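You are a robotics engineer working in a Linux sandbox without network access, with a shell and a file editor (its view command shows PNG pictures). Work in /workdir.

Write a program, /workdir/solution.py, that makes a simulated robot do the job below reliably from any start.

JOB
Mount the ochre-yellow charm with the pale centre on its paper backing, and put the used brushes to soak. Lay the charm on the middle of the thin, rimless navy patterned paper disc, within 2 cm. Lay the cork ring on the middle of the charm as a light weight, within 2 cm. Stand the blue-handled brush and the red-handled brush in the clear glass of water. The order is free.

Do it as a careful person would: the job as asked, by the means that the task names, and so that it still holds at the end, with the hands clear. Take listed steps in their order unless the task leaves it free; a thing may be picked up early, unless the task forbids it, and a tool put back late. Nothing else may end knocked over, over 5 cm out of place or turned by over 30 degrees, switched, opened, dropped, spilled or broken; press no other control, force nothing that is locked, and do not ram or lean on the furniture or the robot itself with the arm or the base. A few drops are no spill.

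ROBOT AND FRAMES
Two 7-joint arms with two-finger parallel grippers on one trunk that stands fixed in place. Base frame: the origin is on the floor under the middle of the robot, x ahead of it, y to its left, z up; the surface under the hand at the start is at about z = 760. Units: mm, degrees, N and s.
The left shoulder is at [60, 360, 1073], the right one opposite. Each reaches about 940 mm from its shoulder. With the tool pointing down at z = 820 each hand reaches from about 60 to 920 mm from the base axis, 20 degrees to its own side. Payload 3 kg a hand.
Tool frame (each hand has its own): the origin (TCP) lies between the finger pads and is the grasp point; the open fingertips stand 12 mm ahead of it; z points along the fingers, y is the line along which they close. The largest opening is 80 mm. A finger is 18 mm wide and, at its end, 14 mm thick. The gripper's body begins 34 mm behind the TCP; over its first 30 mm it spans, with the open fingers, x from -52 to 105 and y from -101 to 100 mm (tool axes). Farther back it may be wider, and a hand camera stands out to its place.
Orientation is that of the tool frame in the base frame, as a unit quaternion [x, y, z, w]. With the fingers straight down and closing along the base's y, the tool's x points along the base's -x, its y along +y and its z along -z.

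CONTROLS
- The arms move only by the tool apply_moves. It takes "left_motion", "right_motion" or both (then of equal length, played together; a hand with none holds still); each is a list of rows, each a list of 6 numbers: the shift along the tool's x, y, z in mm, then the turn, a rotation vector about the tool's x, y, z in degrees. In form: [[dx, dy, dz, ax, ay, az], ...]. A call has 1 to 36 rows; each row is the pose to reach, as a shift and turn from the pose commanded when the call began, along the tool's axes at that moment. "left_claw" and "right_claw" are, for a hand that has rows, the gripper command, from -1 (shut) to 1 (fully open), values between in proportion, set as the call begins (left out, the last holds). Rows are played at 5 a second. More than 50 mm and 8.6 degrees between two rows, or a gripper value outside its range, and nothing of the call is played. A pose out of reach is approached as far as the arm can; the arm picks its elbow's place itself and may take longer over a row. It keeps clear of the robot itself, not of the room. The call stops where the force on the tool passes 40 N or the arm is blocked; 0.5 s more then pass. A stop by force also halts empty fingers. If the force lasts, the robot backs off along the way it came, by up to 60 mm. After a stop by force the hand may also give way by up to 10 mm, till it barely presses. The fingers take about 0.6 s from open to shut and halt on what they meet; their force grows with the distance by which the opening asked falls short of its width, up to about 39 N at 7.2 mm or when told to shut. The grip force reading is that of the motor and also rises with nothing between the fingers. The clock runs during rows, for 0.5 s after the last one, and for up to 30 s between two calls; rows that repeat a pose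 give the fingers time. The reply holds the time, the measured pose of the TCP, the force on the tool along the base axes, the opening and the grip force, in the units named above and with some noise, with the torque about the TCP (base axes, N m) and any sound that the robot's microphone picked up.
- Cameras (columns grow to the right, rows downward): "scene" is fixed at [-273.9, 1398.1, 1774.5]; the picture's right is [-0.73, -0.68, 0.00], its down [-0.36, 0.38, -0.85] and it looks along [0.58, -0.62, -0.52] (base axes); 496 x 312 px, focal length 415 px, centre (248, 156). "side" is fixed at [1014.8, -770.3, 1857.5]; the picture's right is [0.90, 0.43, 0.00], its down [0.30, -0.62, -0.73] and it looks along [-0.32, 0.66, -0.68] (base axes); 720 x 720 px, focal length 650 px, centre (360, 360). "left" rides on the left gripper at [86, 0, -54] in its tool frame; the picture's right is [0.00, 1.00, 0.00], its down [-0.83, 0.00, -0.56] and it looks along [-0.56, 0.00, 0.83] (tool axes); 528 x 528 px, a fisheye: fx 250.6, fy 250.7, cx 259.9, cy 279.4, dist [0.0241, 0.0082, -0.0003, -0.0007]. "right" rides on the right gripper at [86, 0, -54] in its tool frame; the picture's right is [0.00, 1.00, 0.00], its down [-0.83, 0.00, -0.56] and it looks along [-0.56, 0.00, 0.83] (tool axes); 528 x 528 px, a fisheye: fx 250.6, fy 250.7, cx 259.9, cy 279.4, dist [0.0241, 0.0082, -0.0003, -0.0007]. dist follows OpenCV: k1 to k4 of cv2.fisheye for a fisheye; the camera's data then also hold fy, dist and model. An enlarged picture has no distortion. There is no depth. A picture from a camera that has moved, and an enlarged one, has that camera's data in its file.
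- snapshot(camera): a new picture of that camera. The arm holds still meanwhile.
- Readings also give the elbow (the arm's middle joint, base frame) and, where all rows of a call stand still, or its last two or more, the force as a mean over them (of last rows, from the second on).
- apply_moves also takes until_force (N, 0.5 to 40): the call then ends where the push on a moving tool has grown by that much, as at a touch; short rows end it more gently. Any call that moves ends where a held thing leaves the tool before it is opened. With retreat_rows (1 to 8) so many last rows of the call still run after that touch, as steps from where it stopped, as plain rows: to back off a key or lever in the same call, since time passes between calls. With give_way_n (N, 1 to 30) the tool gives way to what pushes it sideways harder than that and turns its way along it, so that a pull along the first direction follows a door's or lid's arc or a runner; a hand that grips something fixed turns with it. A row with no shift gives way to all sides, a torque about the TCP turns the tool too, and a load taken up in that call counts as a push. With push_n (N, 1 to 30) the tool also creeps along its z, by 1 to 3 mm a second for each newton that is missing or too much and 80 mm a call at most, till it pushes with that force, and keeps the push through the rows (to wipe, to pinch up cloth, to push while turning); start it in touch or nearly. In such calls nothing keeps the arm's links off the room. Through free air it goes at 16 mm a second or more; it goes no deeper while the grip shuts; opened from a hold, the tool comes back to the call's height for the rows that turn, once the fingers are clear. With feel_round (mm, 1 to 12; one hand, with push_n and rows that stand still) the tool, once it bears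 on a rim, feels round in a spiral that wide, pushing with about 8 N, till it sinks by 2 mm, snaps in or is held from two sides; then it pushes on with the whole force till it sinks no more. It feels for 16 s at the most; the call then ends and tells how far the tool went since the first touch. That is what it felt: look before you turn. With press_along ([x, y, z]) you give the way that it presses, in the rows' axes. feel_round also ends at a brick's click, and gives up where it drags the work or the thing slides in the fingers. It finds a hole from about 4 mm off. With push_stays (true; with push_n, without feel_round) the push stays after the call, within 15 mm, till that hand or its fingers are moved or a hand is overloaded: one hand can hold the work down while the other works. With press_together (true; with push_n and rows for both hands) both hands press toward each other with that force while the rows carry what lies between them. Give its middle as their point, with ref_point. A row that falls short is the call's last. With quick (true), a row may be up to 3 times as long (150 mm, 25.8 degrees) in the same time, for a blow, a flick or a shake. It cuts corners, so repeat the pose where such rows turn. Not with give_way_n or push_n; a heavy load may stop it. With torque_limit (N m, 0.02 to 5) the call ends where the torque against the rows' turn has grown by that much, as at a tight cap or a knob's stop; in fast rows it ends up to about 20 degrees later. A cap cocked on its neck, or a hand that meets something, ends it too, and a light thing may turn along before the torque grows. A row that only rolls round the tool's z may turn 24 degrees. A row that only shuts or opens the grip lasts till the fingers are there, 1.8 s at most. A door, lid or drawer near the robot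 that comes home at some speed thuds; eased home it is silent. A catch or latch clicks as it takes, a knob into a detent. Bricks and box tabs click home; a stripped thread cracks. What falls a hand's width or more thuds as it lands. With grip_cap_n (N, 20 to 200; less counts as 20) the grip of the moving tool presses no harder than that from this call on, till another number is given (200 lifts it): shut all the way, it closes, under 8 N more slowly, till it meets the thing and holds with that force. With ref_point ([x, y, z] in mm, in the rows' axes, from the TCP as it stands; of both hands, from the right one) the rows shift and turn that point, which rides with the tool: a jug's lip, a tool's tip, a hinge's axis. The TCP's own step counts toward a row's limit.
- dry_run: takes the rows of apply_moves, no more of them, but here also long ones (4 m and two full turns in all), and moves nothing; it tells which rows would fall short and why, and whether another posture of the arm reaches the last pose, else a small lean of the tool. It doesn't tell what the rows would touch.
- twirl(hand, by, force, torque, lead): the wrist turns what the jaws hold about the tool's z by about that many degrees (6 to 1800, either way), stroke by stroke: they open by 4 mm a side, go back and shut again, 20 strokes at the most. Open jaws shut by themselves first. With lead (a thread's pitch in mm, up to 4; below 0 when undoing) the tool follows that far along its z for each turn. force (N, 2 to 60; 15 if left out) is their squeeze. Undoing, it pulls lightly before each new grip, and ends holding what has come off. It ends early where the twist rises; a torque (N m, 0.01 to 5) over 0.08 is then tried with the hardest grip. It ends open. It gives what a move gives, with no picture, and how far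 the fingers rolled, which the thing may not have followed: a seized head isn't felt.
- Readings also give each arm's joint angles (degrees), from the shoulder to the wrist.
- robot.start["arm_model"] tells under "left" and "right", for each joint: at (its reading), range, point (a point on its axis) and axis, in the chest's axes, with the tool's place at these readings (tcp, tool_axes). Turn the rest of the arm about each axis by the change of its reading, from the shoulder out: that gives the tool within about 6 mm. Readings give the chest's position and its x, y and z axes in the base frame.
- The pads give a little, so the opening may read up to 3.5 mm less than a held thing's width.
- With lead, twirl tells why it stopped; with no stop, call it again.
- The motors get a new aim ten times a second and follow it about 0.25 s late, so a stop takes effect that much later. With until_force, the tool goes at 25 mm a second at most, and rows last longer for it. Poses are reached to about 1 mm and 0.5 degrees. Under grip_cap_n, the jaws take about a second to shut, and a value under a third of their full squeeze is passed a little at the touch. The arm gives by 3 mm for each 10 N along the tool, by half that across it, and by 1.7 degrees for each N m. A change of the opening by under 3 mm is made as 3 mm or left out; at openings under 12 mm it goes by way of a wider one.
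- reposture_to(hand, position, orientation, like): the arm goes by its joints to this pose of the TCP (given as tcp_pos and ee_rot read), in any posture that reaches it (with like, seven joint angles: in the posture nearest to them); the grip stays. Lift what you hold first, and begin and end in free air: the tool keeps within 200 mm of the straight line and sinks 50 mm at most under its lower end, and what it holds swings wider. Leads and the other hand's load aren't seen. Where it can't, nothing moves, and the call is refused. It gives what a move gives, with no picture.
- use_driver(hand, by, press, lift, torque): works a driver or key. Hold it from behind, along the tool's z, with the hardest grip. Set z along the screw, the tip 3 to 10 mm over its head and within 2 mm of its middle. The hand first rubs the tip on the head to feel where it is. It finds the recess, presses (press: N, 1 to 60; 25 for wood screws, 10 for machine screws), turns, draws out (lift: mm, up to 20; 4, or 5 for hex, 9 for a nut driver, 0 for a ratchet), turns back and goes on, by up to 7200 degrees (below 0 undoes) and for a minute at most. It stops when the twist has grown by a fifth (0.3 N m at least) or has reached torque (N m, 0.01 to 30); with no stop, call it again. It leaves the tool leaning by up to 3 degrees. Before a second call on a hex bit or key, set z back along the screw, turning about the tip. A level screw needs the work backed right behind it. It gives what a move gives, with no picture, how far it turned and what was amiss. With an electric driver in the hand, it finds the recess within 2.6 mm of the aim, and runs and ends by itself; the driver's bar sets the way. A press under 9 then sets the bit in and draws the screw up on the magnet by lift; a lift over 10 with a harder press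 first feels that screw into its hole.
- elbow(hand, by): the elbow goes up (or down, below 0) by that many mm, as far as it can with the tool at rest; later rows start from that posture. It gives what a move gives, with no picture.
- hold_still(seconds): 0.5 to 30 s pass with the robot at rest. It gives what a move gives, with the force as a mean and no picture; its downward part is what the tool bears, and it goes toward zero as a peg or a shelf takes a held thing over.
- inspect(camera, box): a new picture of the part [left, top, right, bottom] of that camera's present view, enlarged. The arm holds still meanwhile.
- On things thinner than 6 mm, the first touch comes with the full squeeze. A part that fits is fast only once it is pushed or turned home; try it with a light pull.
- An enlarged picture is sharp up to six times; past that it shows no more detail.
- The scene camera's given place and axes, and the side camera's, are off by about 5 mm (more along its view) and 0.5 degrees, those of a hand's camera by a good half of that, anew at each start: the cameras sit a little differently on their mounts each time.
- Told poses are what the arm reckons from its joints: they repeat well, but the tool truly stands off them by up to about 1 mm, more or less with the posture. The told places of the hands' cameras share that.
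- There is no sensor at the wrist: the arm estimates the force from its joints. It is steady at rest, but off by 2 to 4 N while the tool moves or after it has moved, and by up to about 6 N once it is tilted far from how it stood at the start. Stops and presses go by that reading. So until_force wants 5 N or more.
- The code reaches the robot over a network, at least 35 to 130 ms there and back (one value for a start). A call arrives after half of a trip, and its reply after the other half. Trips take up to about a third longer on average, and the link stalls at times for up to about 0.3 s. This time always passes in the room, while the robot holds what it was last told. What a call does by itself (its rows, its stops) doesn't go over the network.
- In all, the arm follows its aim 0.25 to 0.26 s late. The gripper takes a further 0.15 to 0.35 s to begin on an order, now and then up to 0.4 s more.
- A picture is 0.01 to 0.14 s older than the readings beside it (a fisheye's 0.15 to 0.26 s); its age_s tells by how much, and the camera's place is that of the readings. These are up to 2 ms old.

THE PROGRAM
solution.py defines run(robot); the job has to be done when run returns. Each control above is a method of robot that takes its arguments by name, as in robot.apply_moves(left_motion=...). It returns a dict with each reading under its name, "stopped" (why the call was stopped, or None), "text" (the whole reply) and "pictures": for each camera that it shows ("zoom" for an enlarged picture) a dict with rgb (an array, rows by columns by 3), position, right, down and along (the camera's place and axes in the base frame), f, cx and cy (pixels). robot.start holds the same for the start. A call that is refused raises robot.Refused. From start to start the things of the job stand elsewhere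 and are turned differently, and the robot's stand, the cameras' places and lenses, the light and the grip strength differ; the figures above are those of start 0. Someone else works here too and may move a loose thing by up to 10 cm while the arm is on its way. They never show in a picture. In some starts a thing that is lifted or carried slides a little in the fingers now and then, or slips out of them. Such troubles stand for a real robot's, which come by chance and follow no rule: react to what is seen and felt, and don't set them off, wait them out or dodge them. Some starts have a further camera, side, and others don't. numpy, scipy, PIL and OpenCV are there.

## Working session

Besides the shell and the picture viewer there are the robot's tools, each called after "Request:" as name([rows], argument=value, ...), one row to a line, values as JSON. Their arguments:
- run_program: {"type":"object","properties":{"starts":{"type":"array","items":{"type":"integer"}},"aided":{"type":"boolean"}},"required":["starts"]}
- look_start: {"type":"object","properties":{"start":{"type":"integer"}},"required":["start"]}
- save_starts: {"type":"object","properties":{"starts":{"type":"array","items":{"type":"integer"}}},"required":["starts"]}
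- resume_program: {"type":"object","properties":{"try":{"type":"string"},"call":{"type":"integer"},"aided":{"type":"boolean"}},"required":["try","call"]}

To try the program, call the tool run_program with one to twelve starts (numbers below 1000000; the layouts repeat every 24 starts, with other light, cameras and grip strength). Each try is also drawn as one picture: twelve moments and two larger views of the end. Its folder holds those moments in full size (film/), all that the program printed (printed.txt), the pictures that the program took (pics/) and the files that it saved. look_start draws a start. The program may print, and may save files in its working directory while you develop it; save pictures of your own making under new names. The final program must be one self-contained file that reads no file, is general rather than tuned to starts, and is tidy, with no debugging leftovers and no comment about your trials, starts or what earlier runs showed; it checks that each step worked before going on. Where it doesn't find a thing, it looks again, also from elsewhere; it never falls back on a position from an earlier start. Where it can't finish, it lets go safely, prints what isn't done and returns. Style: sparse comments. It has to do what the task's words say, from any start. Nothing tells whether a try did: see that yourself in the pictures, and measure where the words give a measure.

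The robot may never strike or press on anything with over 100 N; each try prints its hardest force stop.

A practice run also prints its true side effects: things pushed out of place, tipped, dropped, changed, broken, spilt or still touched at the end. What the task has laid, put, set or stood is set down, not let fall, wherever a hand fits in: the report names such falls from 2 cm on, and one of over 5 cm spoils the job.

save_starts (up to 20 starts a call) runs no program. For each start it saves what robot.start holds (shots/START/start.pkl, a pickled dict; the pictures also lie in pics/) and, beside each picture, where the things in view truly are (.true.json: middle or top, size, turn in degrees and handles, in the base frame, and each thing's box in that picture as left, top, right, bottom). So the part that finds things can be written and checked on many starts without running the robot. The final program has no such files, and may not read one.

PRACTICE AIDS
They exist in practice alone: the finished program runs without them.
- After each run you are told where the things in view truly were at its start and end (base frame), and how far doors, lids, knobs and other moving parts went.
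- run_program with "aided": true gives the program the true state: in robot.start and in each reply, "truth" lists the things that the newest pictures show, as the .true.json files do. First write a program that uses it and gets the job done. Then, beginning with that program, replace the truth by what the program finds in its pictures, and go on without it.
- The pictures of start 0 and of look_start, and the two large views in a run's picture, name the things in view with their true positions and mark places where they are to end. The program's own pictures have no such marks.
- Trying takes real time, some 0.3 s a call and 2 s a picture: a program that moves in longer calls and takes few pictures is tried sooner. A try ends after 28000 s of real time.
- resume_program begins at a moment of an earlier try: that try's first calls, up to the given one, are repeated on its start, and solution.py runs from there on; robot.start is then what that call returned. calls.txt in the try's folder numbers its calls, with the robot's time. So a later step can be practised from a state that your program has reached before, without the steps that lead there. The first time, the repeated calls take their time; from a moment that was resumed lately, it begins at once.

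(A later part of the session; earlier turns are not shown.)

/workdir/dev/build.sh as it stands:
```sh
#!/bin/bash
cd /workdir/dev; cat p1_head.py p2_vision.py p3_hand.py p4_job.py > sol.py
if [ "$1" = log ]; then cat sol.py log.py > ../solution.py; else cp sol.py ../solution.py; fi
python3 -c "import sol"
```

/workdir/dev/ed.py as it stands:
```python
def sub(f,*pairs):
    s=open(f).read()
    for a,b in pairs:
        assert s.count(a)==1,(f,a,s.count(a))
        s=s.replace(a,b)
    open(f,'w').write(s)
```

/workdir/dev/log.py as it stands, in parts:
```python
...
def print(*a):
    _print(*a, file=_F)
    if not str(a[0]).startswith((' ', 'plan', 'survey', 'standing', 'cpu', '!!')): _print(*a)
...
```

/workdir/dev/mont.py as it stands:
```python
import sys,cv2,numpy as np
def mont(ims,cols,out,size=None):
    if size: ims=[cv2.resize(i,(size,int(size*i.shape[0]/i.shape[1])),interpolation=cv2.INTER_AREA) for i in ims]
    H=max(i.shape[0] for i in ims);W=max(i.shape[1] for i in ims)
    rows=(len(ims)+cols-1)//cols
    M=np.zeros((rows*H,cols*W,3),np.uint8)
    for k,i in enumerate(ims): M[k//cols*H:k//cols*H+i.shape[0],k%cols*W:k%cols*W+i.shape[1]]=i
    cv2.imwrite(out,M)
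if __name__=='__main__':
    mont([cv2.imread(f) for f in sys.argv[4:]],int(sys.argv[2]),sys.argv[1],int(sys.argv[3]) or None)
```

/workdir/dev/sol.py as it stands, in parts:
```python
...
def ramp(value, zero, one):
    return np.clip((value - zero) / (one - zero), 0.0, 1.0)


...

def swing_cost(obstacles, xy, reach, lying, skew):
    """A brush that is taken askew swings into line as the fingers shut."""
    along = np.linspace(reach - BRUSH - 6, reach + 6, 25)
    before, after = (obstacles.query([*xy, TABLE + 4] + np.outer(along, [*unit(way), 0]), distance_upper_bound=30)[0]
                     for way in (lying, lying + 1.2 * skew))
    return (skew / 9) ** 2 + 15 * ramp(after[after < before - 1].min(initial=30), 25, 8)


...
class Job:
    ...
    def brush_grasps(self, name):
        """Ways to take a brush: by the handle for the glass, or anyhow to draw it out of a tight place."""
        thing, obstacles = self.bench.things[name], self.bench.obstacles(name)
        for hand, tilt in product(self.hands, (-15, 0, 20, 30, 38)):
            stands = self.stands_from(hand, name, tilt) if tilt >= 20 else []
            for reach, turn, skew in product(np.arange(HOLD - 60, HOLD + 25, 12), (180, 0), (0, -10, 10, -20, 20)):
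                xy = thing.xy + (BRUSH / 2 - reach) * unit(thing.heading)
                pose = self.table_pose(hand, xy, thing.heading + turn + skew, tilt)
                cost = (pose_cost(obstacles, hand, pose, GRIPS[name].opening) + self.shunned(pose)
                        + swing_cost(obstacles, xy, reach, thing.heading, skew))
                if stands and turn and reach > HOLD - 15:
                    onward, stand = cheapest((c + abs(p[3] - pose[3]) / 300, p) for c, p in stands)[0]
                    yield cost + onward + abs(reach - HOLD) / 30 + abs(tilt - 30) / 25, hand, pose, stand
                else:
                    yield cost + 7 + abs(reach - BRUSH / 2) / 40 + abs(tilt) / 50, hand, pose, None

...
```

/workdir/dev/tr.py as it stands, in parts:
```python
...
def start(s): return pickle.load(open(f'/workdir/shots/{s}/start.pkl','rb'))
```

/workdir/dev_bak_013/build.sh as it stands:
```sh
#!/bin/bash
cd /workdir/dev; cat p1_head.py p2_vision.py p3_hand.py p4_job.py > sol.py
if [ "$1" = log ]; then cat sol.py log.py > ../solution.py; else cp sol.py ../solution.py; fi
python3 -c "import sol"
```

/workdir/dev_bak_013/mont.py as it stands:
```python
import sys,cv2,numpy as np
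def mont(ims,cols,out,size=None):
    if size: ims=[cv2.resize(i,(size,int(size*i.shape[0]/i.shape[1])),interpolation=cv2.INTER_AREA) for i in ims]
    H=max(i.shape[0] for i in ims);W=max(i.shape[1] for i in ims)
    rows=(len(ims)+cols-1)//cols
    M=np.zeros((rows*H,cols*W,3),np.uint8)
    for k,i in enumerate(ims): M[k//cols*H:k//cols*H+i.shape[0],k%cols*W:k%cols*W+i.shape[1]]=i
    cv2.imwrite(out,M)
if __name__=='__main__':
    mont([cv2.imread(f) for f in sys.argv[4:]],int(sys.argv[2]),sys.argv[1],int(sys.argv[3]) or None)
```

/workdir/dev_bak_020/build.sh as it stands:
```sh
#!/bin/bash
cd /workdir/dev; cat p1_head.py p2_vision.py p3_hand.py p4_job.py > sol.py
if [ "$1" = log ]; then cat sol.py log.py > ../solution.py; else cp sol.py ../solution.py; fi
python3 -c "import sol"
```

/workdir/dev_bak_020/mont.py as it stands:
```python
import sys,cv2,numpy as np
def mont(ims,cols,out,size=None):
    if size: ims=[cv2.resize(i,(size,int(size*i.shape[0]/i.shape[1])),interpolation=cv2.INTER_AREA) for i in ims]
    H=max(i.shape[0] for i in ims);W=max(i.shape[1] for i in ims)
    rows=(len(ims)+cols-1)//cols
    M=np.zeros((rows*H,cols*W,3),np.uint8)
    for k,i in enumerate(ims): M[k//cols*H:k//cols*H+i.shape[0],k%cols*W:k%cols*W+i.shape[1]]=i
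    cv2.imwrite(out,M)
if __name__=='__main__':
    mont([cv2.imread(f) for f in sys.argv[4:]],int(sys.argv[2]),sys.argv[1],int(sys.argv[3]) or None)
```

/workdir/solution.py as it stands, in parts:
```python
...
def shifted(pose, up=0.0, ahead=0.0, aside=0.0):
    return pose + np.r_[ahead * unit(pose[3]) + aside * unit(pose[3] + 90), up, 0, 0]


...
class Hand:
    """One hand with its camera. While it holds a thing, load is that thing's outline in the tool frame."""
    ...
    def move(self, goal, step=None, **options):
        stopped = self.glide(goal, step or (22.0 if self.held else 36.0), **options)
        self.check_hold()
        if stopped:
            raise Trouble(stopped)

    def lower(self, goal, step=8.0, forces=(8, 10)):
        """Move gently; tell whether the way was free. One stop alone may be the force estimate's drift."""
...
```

View /workdir/runs/023_start1203/film.png

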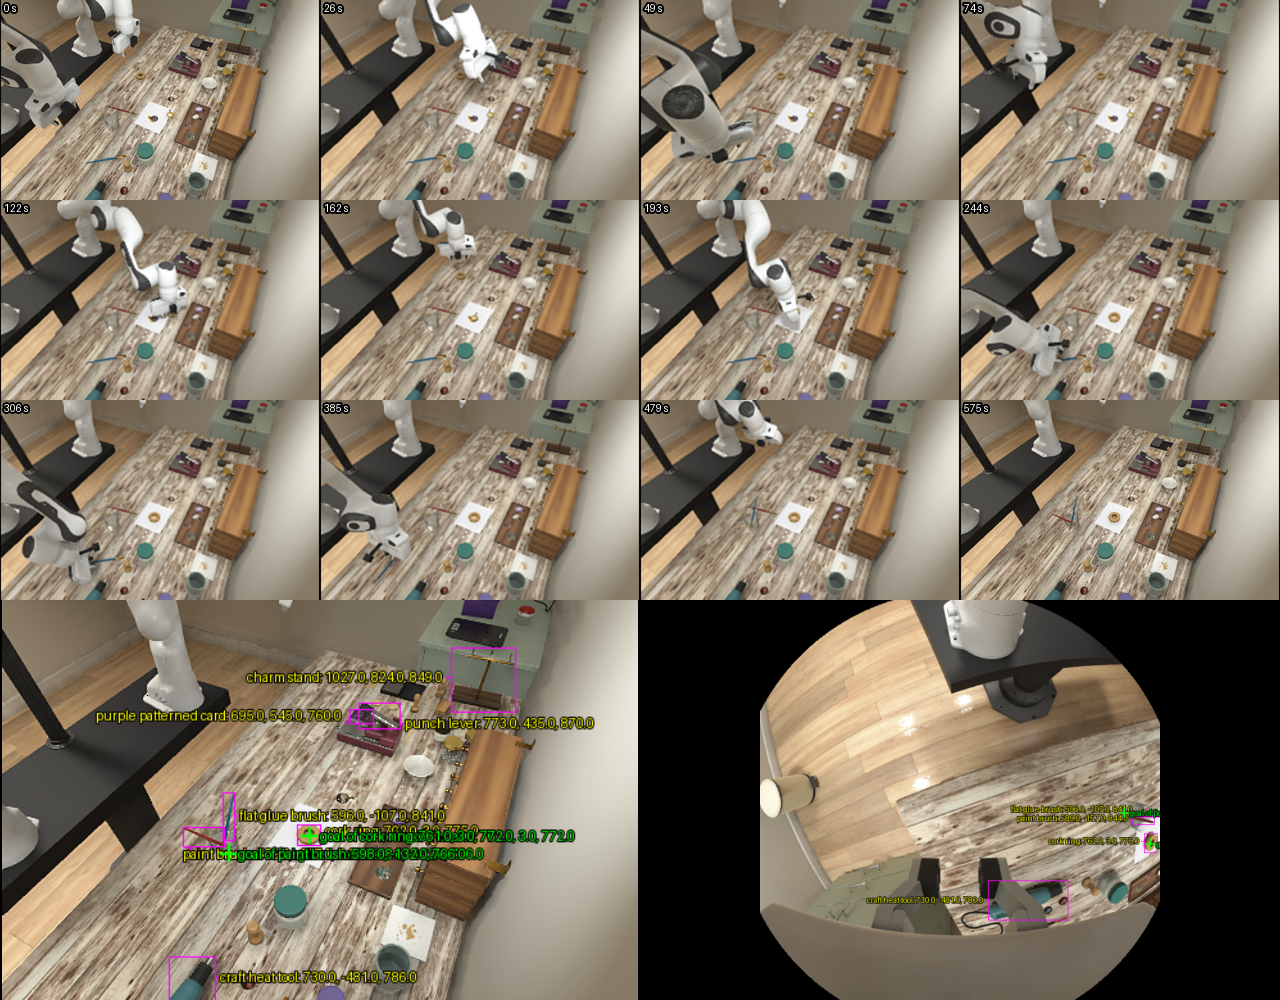

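```bash
cd /workdir/runs/023_start1203; ls pics/*.png | xargs -n1 basename | sort -n | tr '\n' ' '; ls film; grep snapshot calls.txt | tr '\n' ';'
```

```text
000_left.png 000_right.png 000_scene.png 000_side.png 005_left.png 009_left.png 013_left.png 018_left.png 022_left.png 026_left.png 031_right.png 035_right.png 039_right.png 044_right.png 048_right.png 052_right.png 061_left.png 065_left.png 076_left.png 089_left.png 096_left.png 099_left.png 112_left.png 123_left.png 135_right.png 140_right.png 148_right.png 157_right.png 166_right.png 169_right.png 187_right.png 195_right.png 198_right.png 218_right.png 225_right.png 228_right.png 236_right.png 241_right.png 244_right.png 254_right.png 257_right.png 266_left.png 270_left.png 279_left.png 284_left.png 289_left.png 302_right.png 305_right.png 310_right.png 00_0s.png
01_26s.png
02_49s.png
03_74s.png
04_122s.png
05_162s.png
06_193s.png
07_244s.png
08_306s.png
09_385s.png
10_479s.png
11_575s.png
4 7.9 s snapshot;7 12.0 s snapshot;10 18.2 s snapshot;14 26.9 s snapshot;17 31.1 s snapshot;20 36.4 s snapshot;24 46.0 s snapshot;27 50.1 s snapshot;30 56.3 s snapshot;34 65.0 s snapshot;37 69.1 s snapshot;40 74.5 s snapshot;47 111.6 s snapshot;50 116.5 s snapshot;59 131.7 s snapshot;70 152.6 s snapshot;76 164.8 s snapshot;79 169.9 s snapshot;90 191.1 s snapshot;99 207.1 s snapshot;109 238.1 s snapshot;113 244.3 s snapshot;121 256.6 s snapshot;129 270.8 s snapshot;136 290.5 s snapshot;139 295.5 s snapshot;155 334.6 s snapshot;162 351.0 s snapshot;165 355.9 s snapshot;183 392.1 s snapshot;189 406.4 s snapshot;192 411.3 s snapshot;200 423.8 s snapshot;204 434.7 s snapshot;207 438.2 s snapshot;216 457.1 s snapshot;219 460.6 s snapshot;227 486.2 s snapshot;231 492.3 s snapshot;239 504.6 s snapshot;244 516.7 s snapshot;249 523.4 s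 snapshot;261 554.9 s snapshot;264 558.4 s snapshot;268 565.0 s snapshot;
```

```bash
cd /workdir/dev; python3 - <<'E'
import cv2
from mont import mont
d='/workdir/runs/023_start1203/pics/'
mont([cv2.imread(d+f'{n}_right.png') for n in (148,157,166,169,187,198)],3,'m.png')
E
sed -n 136,156p /workdir/runs/023_start1203/calls.txt | tr '\n' ';'
```

```text
136 290.5 s snapshot;137 294.3 s apply_moves;138 295.4 s hold_still;139 295.5 s snapshot;140 298.1 s apply_moves;141 300.4 s apply_moves;142 301.6 s apply_moves;143 303.2 s apply_moves;144 304.2 s hold_still;145 306.2 s apply_moves;146 307.3 s hold_still;147 309.9 s apply_moves;148 314.4 s dry_run;149 316.2 s apply_moves;150 321.6 s apply_moves;151 326.9 s apply_moves;152 332.1 s apply_moves;153 333.5 s apply_moves;154 334.6 s hold_still;155 334.6 s snapshot;156 338.9 s dry_run;
```

View /workdir/dev/m.png

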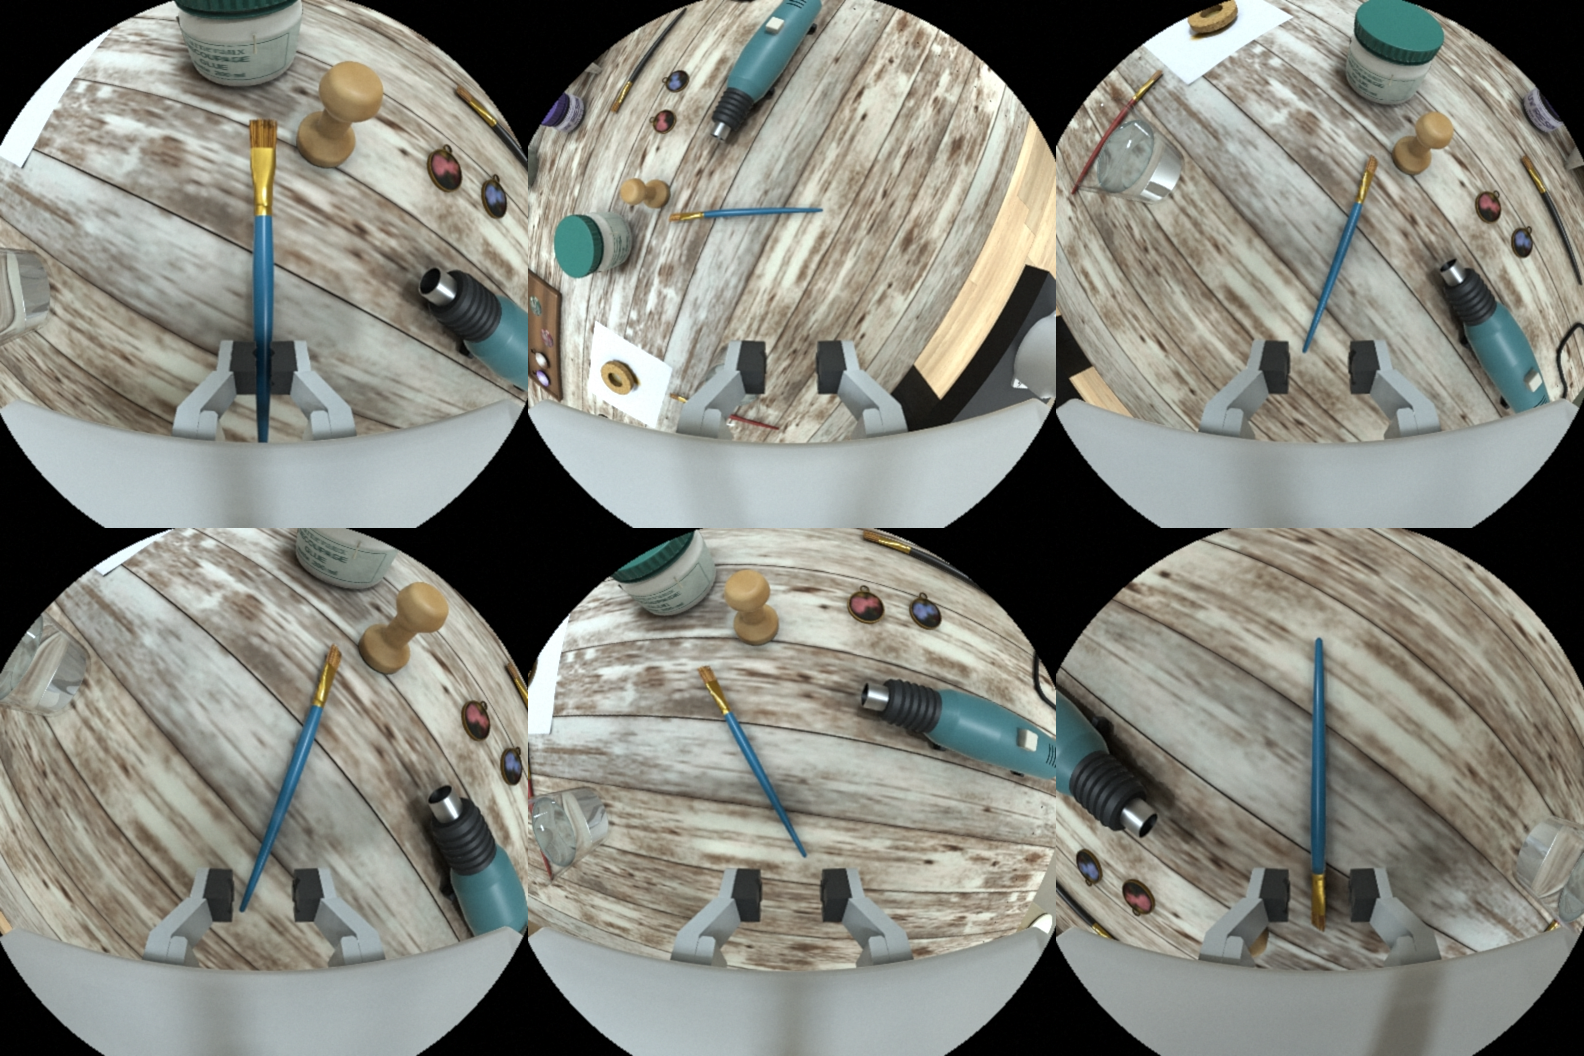

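```bash
cd /workdir/dev; ./build.sh; cp ../solution.py /workdir/dev/final_023.py; cat >> ../solution.py <<'E'


def run(robot):
    print('\n'.join(l for l in robot.start['text'].split('\n') if not l.startswith(('left', 'chest'))))
    for _ in range(2):
        r = robot.snapshot(camera='right'); print(r['right_grip_width'], [t for t in r['truth'] if 'glue brush' in t['name']])
        robot.hold_still(seconds=1)
E
```

```text
(no output)
```

Request:
resume_program(try="023_start1203", call=144, aided=true)

```text
start 1203: the program crashed; ended at 304 s after 1 calls; force stops 0; side effects: glue brush is still touched; picture: runs/024_start1203/film.png
truly, at the start (base frame, mm): ochre-inked charm middle [823.0, 66.0, 764.0], turned 27.0 degrees; navy backing disc middle [761.0, 4.0, 761.0], turned -89.0 degrees; cork ring middle [533.0, 256.0, 766.0], turned -114.0 degrees; flat glue brush middle [672.0, -293.0, 764.0], turned 37.0 degrees; water glass top [598.0, -132.0, 766.0], turned 73.0 degrees; charm stand middle [1027.0, 824.0, 849.0], turned -175.0 degrees; paint brush middle [583.0, -27.0, 764.0], turned 8.0 degrees; rinsing glass middle [598.0, -132.0, 803.0], turned 73.0 degrees; felt-faced presser middle [780.0, -285.0, 792.0], turned -90.0 degrees; lid middle [825.0, -205.0, 830.0], turned -90.0 degrees; finished flower charm middle [793.0, 171.0, 764.0], turned -62.0 degrees; heat tool switch middle [730.0, -505.0, 814.0], slid to 0.0 (shut 0.0, open 10.0); craft heat tool middle [730.0, -481.0, 786.0], turned -90.0 degrees; decoupage glue jar middle [825.0, -205.0, 796.0], turned -90.0 degrees; punch lever middle [773.0, 435.0, 870.0], turned to -18.0 degrees (shut -18.0, open 8.0); ink-stained scrap paper middle [753.0, 15.0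, 760.0], its own corners [[680.0, 98.0, 760.0], [679.0, -68.0, 763.0], [825.0, -69.0, 760.0], [826.0, 97.0, 763.0]], 100% lying open
truly, at the end (base frame, mm): ochre-inked charm middle [760.0, 12.0, 764.0], turned 8.0 degrees; navy backing disc middle [762.0, 3.0, 761.0], turned -89.0 degrees; cork ring middle [762.0, 3.0, 775.0], turned 166.0 degrees; flat glue brush middle [668.0, -300.0, 764.0], turned 39.0 degrees; water glass top [598.0, -132.0, 766.0], turned 73.0 degrees; charm stand middle [1027.0, 824.0, 849.0], turned -175.0 degrees; paint brush middle [583.0, -27.0, 764.0], turned 8.0 degrees; felt-faced presser middle [780.0, -285.0, 792.0], turned -90.0 degrees; craft heat tool middle [730.0, -481.0, 786.0], turned -90.0 degrees; rose pendant middle [819.0, -370.0, 761.0], turned -82.0 degrees; heat tool switch middle [730.0, -505.0, 814.0], slid to 0.0 (shut 0.0, open 10.0); rinsing glass middle [598.0, -132.0, 803.0], turned 73.0 degrees; bluebell pendant middle [832.0, -425.0, 761.0], turned -82.0 degrees; decoupage glue jar middle [825.0, -205.0, 796.0], turned -90.0 degrees; lid middle [825.0, -205.0, 830.0], turned -90.0 degrees; resin brush middle [895.0, -450.0, 764.0], turned 86.0 degrees
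truly, parts that move: heat tool switch slides from 0 (shut) to 10 (open) mm: 0 at the start, 0 to 0 on the way, 0 at the end; punch lever turns from -18 (shut) to 8 (open) degrees: -18 at the start, -18 to -18 on the way, -18 at the end; punch ram slides from -18 (shut) to 8 (open) mm: -17.6 at the start, -17.6 to -17.6 on the way, -17.6 at the end; punch drawer slides from 0 (shut) to 135 (open) mm: 0 at the start, 0 to 0 on the way, 0 at the end; keys drawer slides from 0 (shut) to 88 (open) mm: 0 at the start, 0 to 0 on the way, 0 at the end; buttons drawer slides from 0 (shut) to 88 (open) mm: 0 at the start, 0 to 0 on the way, 0 at the end
t: 304.2
right_tcp_pos: [626.2, -336.2, 780.2]
right_ee_rot: [0.881, 0.394, 0.239, -0.105]
right_ft_force: [0.6, -1.7, 9.3]
right_mean force: [0.67, -1.64, 9.26]
right_torque: [0.13, 0.14, 0.08]
right_grip_width: 0.0
right_grasp_force: 26.6
right_joint angles: [-3.9, 32.0, 7.6, 123.7, 81.5, 17.5, 55.9]
right_elbow: [297.1, -365.0, 1297.9]
Traceback (most recent call last):
  File "solution.py", line 1300, in run
    r = robot.snapshot(camera='right'); print(r['right_grip_width'], [t for t in r['truth'] if 'glue brush' in t['name']])
                                              ~^^^^^^^^^^^^^^^^^^^^
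KeyError: 'right_grip_width'
```

```bash
cd /workdir/dev; ./build.sh; cat >> ../solution.py <<'E'


def run(robot):
    show = lambda r: print('\n'.join(l for l in r['text'].split('\n') if not l.startswith(('left', 'chest', 'right_j', 'right_e', 'right_to'))))
    show(robot.start)
    show(robot.hold_still(seconds=1))
    hand = Hand(robot, 'right')
    for _ in range(2):
        hand.move(shifted(hand.pose, 6))
        hand.lower(shifted(hand.pose, -18), 1.4, (5,)); print(hand.pose)
        show(robot.hold_still(seconds=1))
E
```

```text
(no output)
```

Request:
resume_program(try="023_start1203", call=141, aided=true)

```text
start 1203: the program ran to its end; ended at 313 s after 7 calls; force stops 0; side effects: none; picture: runs/025_start1203/film.png
truly, at the start (base frame, mm): ochre-inked charm middle [823.0, 66.0, 764.0], turned 27.0 degrees; navy backing disc middle [761.0, 4.0, 761.0], turned -89.0 degrees; cork ring middle [533.0, 256.0, 766.0], turned -114.0 degrees; flat glue brush middle [672.0, -293.0, 764.0], turned 37.0 degrees; water glass top [598.0, -132.0, 766.0], turned 73.0 degrees; charm stand middle [1027.0, 824.0, 849.0], turned -175.0 degrees; paint brush middle [583.0, -27.0, 764.0], turned 8.0 degrees; rinsing glass middle [598.0, -132.0, 803.0], turned 73.0 degrees; felt-faced presser middle [780.0, -285.0, 792.0], turned -90.0 degrees; lid middle [825.0, -205.0, 830.0], turned -90.0 degrees; finished flower charm middle [793.0, 171.0, 764.0], turned -62.0 degrees; heat tool switch middle [730.0, -505.0, 814.0], slid to 0.0 (shut 0.0, open 10.0); craft heat tool middle [730.0, -481.0, 786.0], turned -90.0 degrees; decoupage glue jar middle [825.0, -205.0, 796.0], turned -90.0 degrees; punch lever middle [773.0, 435.0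, 870.0], turned to -18.0 degrees (shut -18.0, open 8.0); ink-stained scrap paper middle [753.0, 15.0, 760.0], its own corners [[680.0, 98.0, 760.0], [679.0, -68.0, 763.0], [825.0, -69.0, 760.0], [826.0, 97.0, 763.0]], 100% lying open
truly, at the end (base frame, mm): ochre-inked charm middle [760.0, 12.0, 764.0], turned 8.0 degrees; navy backing disc middle [762.0, 3.0, 761.0], turned -89.0 degrees; cork ring middle [762.0, 3.0, 775.0], turned 166.0 degrees; flat glue brush middle [673.0, -308.0, 764.0], turned 28.0 degrees; water glass top [598.0, -132.0, 766.0], turned 73.0 degrees; charm stand middle [1027.0, 824.0, 849.0], turned -175.0 degrees; paint brush middle [583.0, -27.0, 764.0], turned 8.0 degrees; felt-faced presser middle [780.0, -285.0, 792.0], turned -90.0 degrees; craft heat tool middle [730.0, -481.0, 786.0], turned -90.0 degrees; rose pendant middle [819.0, -370.0, 761.0], turned -82.0 degrees; heat tool switch middle [730.0, -505.0, 814.0], slid to 0.0 (shut 0.0, open 10.0); rinsing glass middle [598.0, -132.0, 803.0], turned 73.0 degrees; bluebell pendant middle [832.0, -425.0, 761.0], turned -82.0 degrees; decoupage glue jar middle [825.0, -205.0, 796.0], turned -90.0 degrees; lid middle [825.0, -205.0, 830.0], turned -90.0 degrees; resin brush middle [895.0, -450.0, 764.0], turned 86.0 degrees
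truly, parts that move: heat tool switch slides from 0 (shut) to 10 (open) mm: 0 at the start, 0 to 0 on the way, 0 at the end; punch lever turns from -18 (shut) to 8 (open) degrees: -18 at the start, -18 to -18 on the way, -18 at the end; punch ram slides from -18 (shut) to 8 (open) mm: -17.6 at the start, -17.6 to -17.6 on the way, -17.6 at the end; punch drawer slides from 0 (shut) to 135 (open) mm: 0 at the start, 0 to 0 on the way, 0 at the end; keys drawer slides from 0 (shut) to 88 (open) mm: 0 at the start, 0 to 0 on the way, 0 at the end; buttons drawer slides from 0 (shut) to 88 (open) mm: 0 at the start, 0 to 0 on the way, 0 at the end
t: 300.4
right_tcp_pos: [626.0, -336.1, 775.3]
right_ft_force: [-0.7, -0.9, 0.8]
right_grip_width: 25.9
right_grasp_force: 0.2
right joints allow a turn about the tool's z of: [60.0, -360.0]
stopped in row 9 (right hand): the force on the tool changed by as much as was asked; the commanded pose now lies on the row's line, as far along as the tool got
t: 302.0
right_tcp_pos: [626.1, -336.0, 775.3]
right_ft_force: [-0.8, -0.8, 0.6]
right_mean force: [-0.75, -0.74, 0.64]
right_grip_width: 25.9
right_grasp_force: 0.1
[ 625.7        -335.9         775.3        -131.68852485   29.95383036]
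t: 307.5
right_tcp_pos: [625.8, -335.8, 775.3]
right_ft_force: [0.5, -1.4, 1.0]
right_mean force: [0.4, -1.41, 1.02]
right_grip_width: 25.9
right_grasp_force: 0.0
[ 625.6        -336.3         775.3        -131.78231679   30.15928552]
t: 313.0
right_tcp_pos: [625.7, -336.1, 775.3]
right_ft_force: [0.2, -0.7, 0.6]
right_mean force: [0.2, -0.8, 0.7]
right_grip_width: 25.9
right_grasp_force: 0.2
```

```bash
cd /workdir/runs; cat 01[0-7]_*/log.txt 02[0-2]_*/log.txt | grep "touch" | sed 's/ brush/_brush/' | python3 -c "
import sys,collections,numpy as np
d=collections.defaultdict(list)
for l in sys.stdin:
    p=l.split()
    if p[0]=='touch': d[p[1]].append(float(p[2]))
for k,v in d.items(): print(k,len(v),np.round(np.percentile(v,[0,1,10,50,90,99,100]),1),sorted(v)[-8:])
"; for f in 01[0-7]_*/log.txt 02[0-2]_*/log.txt; do grep -B2 "touch None" $f | grep -c STOP | tr '\n' ' ';  grep -c "touch None" $f; done | awk '{a+=$1;b+=$2}END{print a,b}'
```

```text
None 434 [-1.6 -1.  -0.4  0.3  1.1  1.9  6.9] [1.8, 1.8, 1.9, 1.9, 2.0, 2.2, 6.7, 6.9]
charm 108 [-1.  -1.  -0.6  0.   0.8  2.2  4.2] [1.0, 1.0, 1.0, 1.0, 1.1, 1.1, 2.3, 4.2]
ring 114 [-8.  -3.5 -1.8  0.2  1.3  3.4  5.3] [1.8, 2.1, 2.1, 2.5, 2.9, 3.0, 3.5, 5.3]
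blue_brush 92 [-12.1  -9.3  -1.3   0.4   1.8  76.7  76.8] [2.1, 2.6, 5.2, 5.6, 9.1, 10.2, 76.7, 76.8]
red_brush 94 [-6.8 -6.5 -2.3 -0.3  0.9  4.7  5.5] [1.0, 1.1, 1.2, 1.8, 2.0, 4.5, 4.6, 5.5]
434 434
```

```bash
cd /workdir/dev; python3 - <<'E'
from ed import sub
sub('p4_job.py',
('''def swing_cost(obstacles, xy, reach, lying, skew):
    """A brush that is taken askew swings into line as the fingers shut."""''',
'''def swing_cost(obstacles, xy, reach, lying, skew, tilt):
    """A brush that is taken askew swings into line as the fingers shut, and tilted fingers may ride over it."""'''),
('''    return (skew / 9) ** 2 + 15 * ramp(''','''    return (skew / 9) ** 2 + (skew * tilt / 330) ** 2 + 15 * ramp('''),
('''swing_cost(obstacles, xy, reach, thing.heading, skew))''','''swing_cost(obstacles, xy, reach, thing.heading, skew, tilt))'''))
E
./build.sh; cmp sol.py ../solution.py && echo clean; awk 'length>120{print FILENAME": "FNR": "length}' ../solution.py
python3 - <<'E'
import ast,collections
t=ast.parse(open('/workdir/solution.py').read())
used=collections.Counter(n.id for n in ast.walk(t) if isinstance(n,ast.Name) and isinstance(n.ctx,ast.Load))+collections.Counter(n.attr for n in ast.walk(t) if isinstance(n,ast.Attribute) and isinstance(n.ctx,ast.Load))
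defs={n.name for n in ast.walk(t) if isinstance(n,(ast.FunctionDef,ast.ClassDef))}|{n.id for n in ast.walk(t) if isinstance(n,ast.Name) and isinstance(n.ctx,ast.Store)}|{n.attr for n in ast.walk(t) if isinstance(n,ast.Attribute) and isinstance(n.ctx,ast.Store)}|{(a.asname or a.name) for n in ast.walk(t) if isinstance(n,(ast.Import,ast.ImportFrom)) for a in n.names}
print('unused:',sorted(d for d in defs if not used[d]))
for f in ast.walk(t):
    if isinstance(f,ast.FunctionDef):
        L={n.id for n in ast.walk(f) if isinstance(n,ast.Name) and isinstance(n.ctx,ast.Load)}
        S={n.id for n in ast.walk(f) if isinstance(n,ast.Name) and isinstance(n.ctx,ast.Store)}|{a.arg for a in f.args.args}
        if S-L-{'_','self'}: print(f.name,S-L)
E
```

```text
clean
unused: ['_', '__init__', 'run']
```

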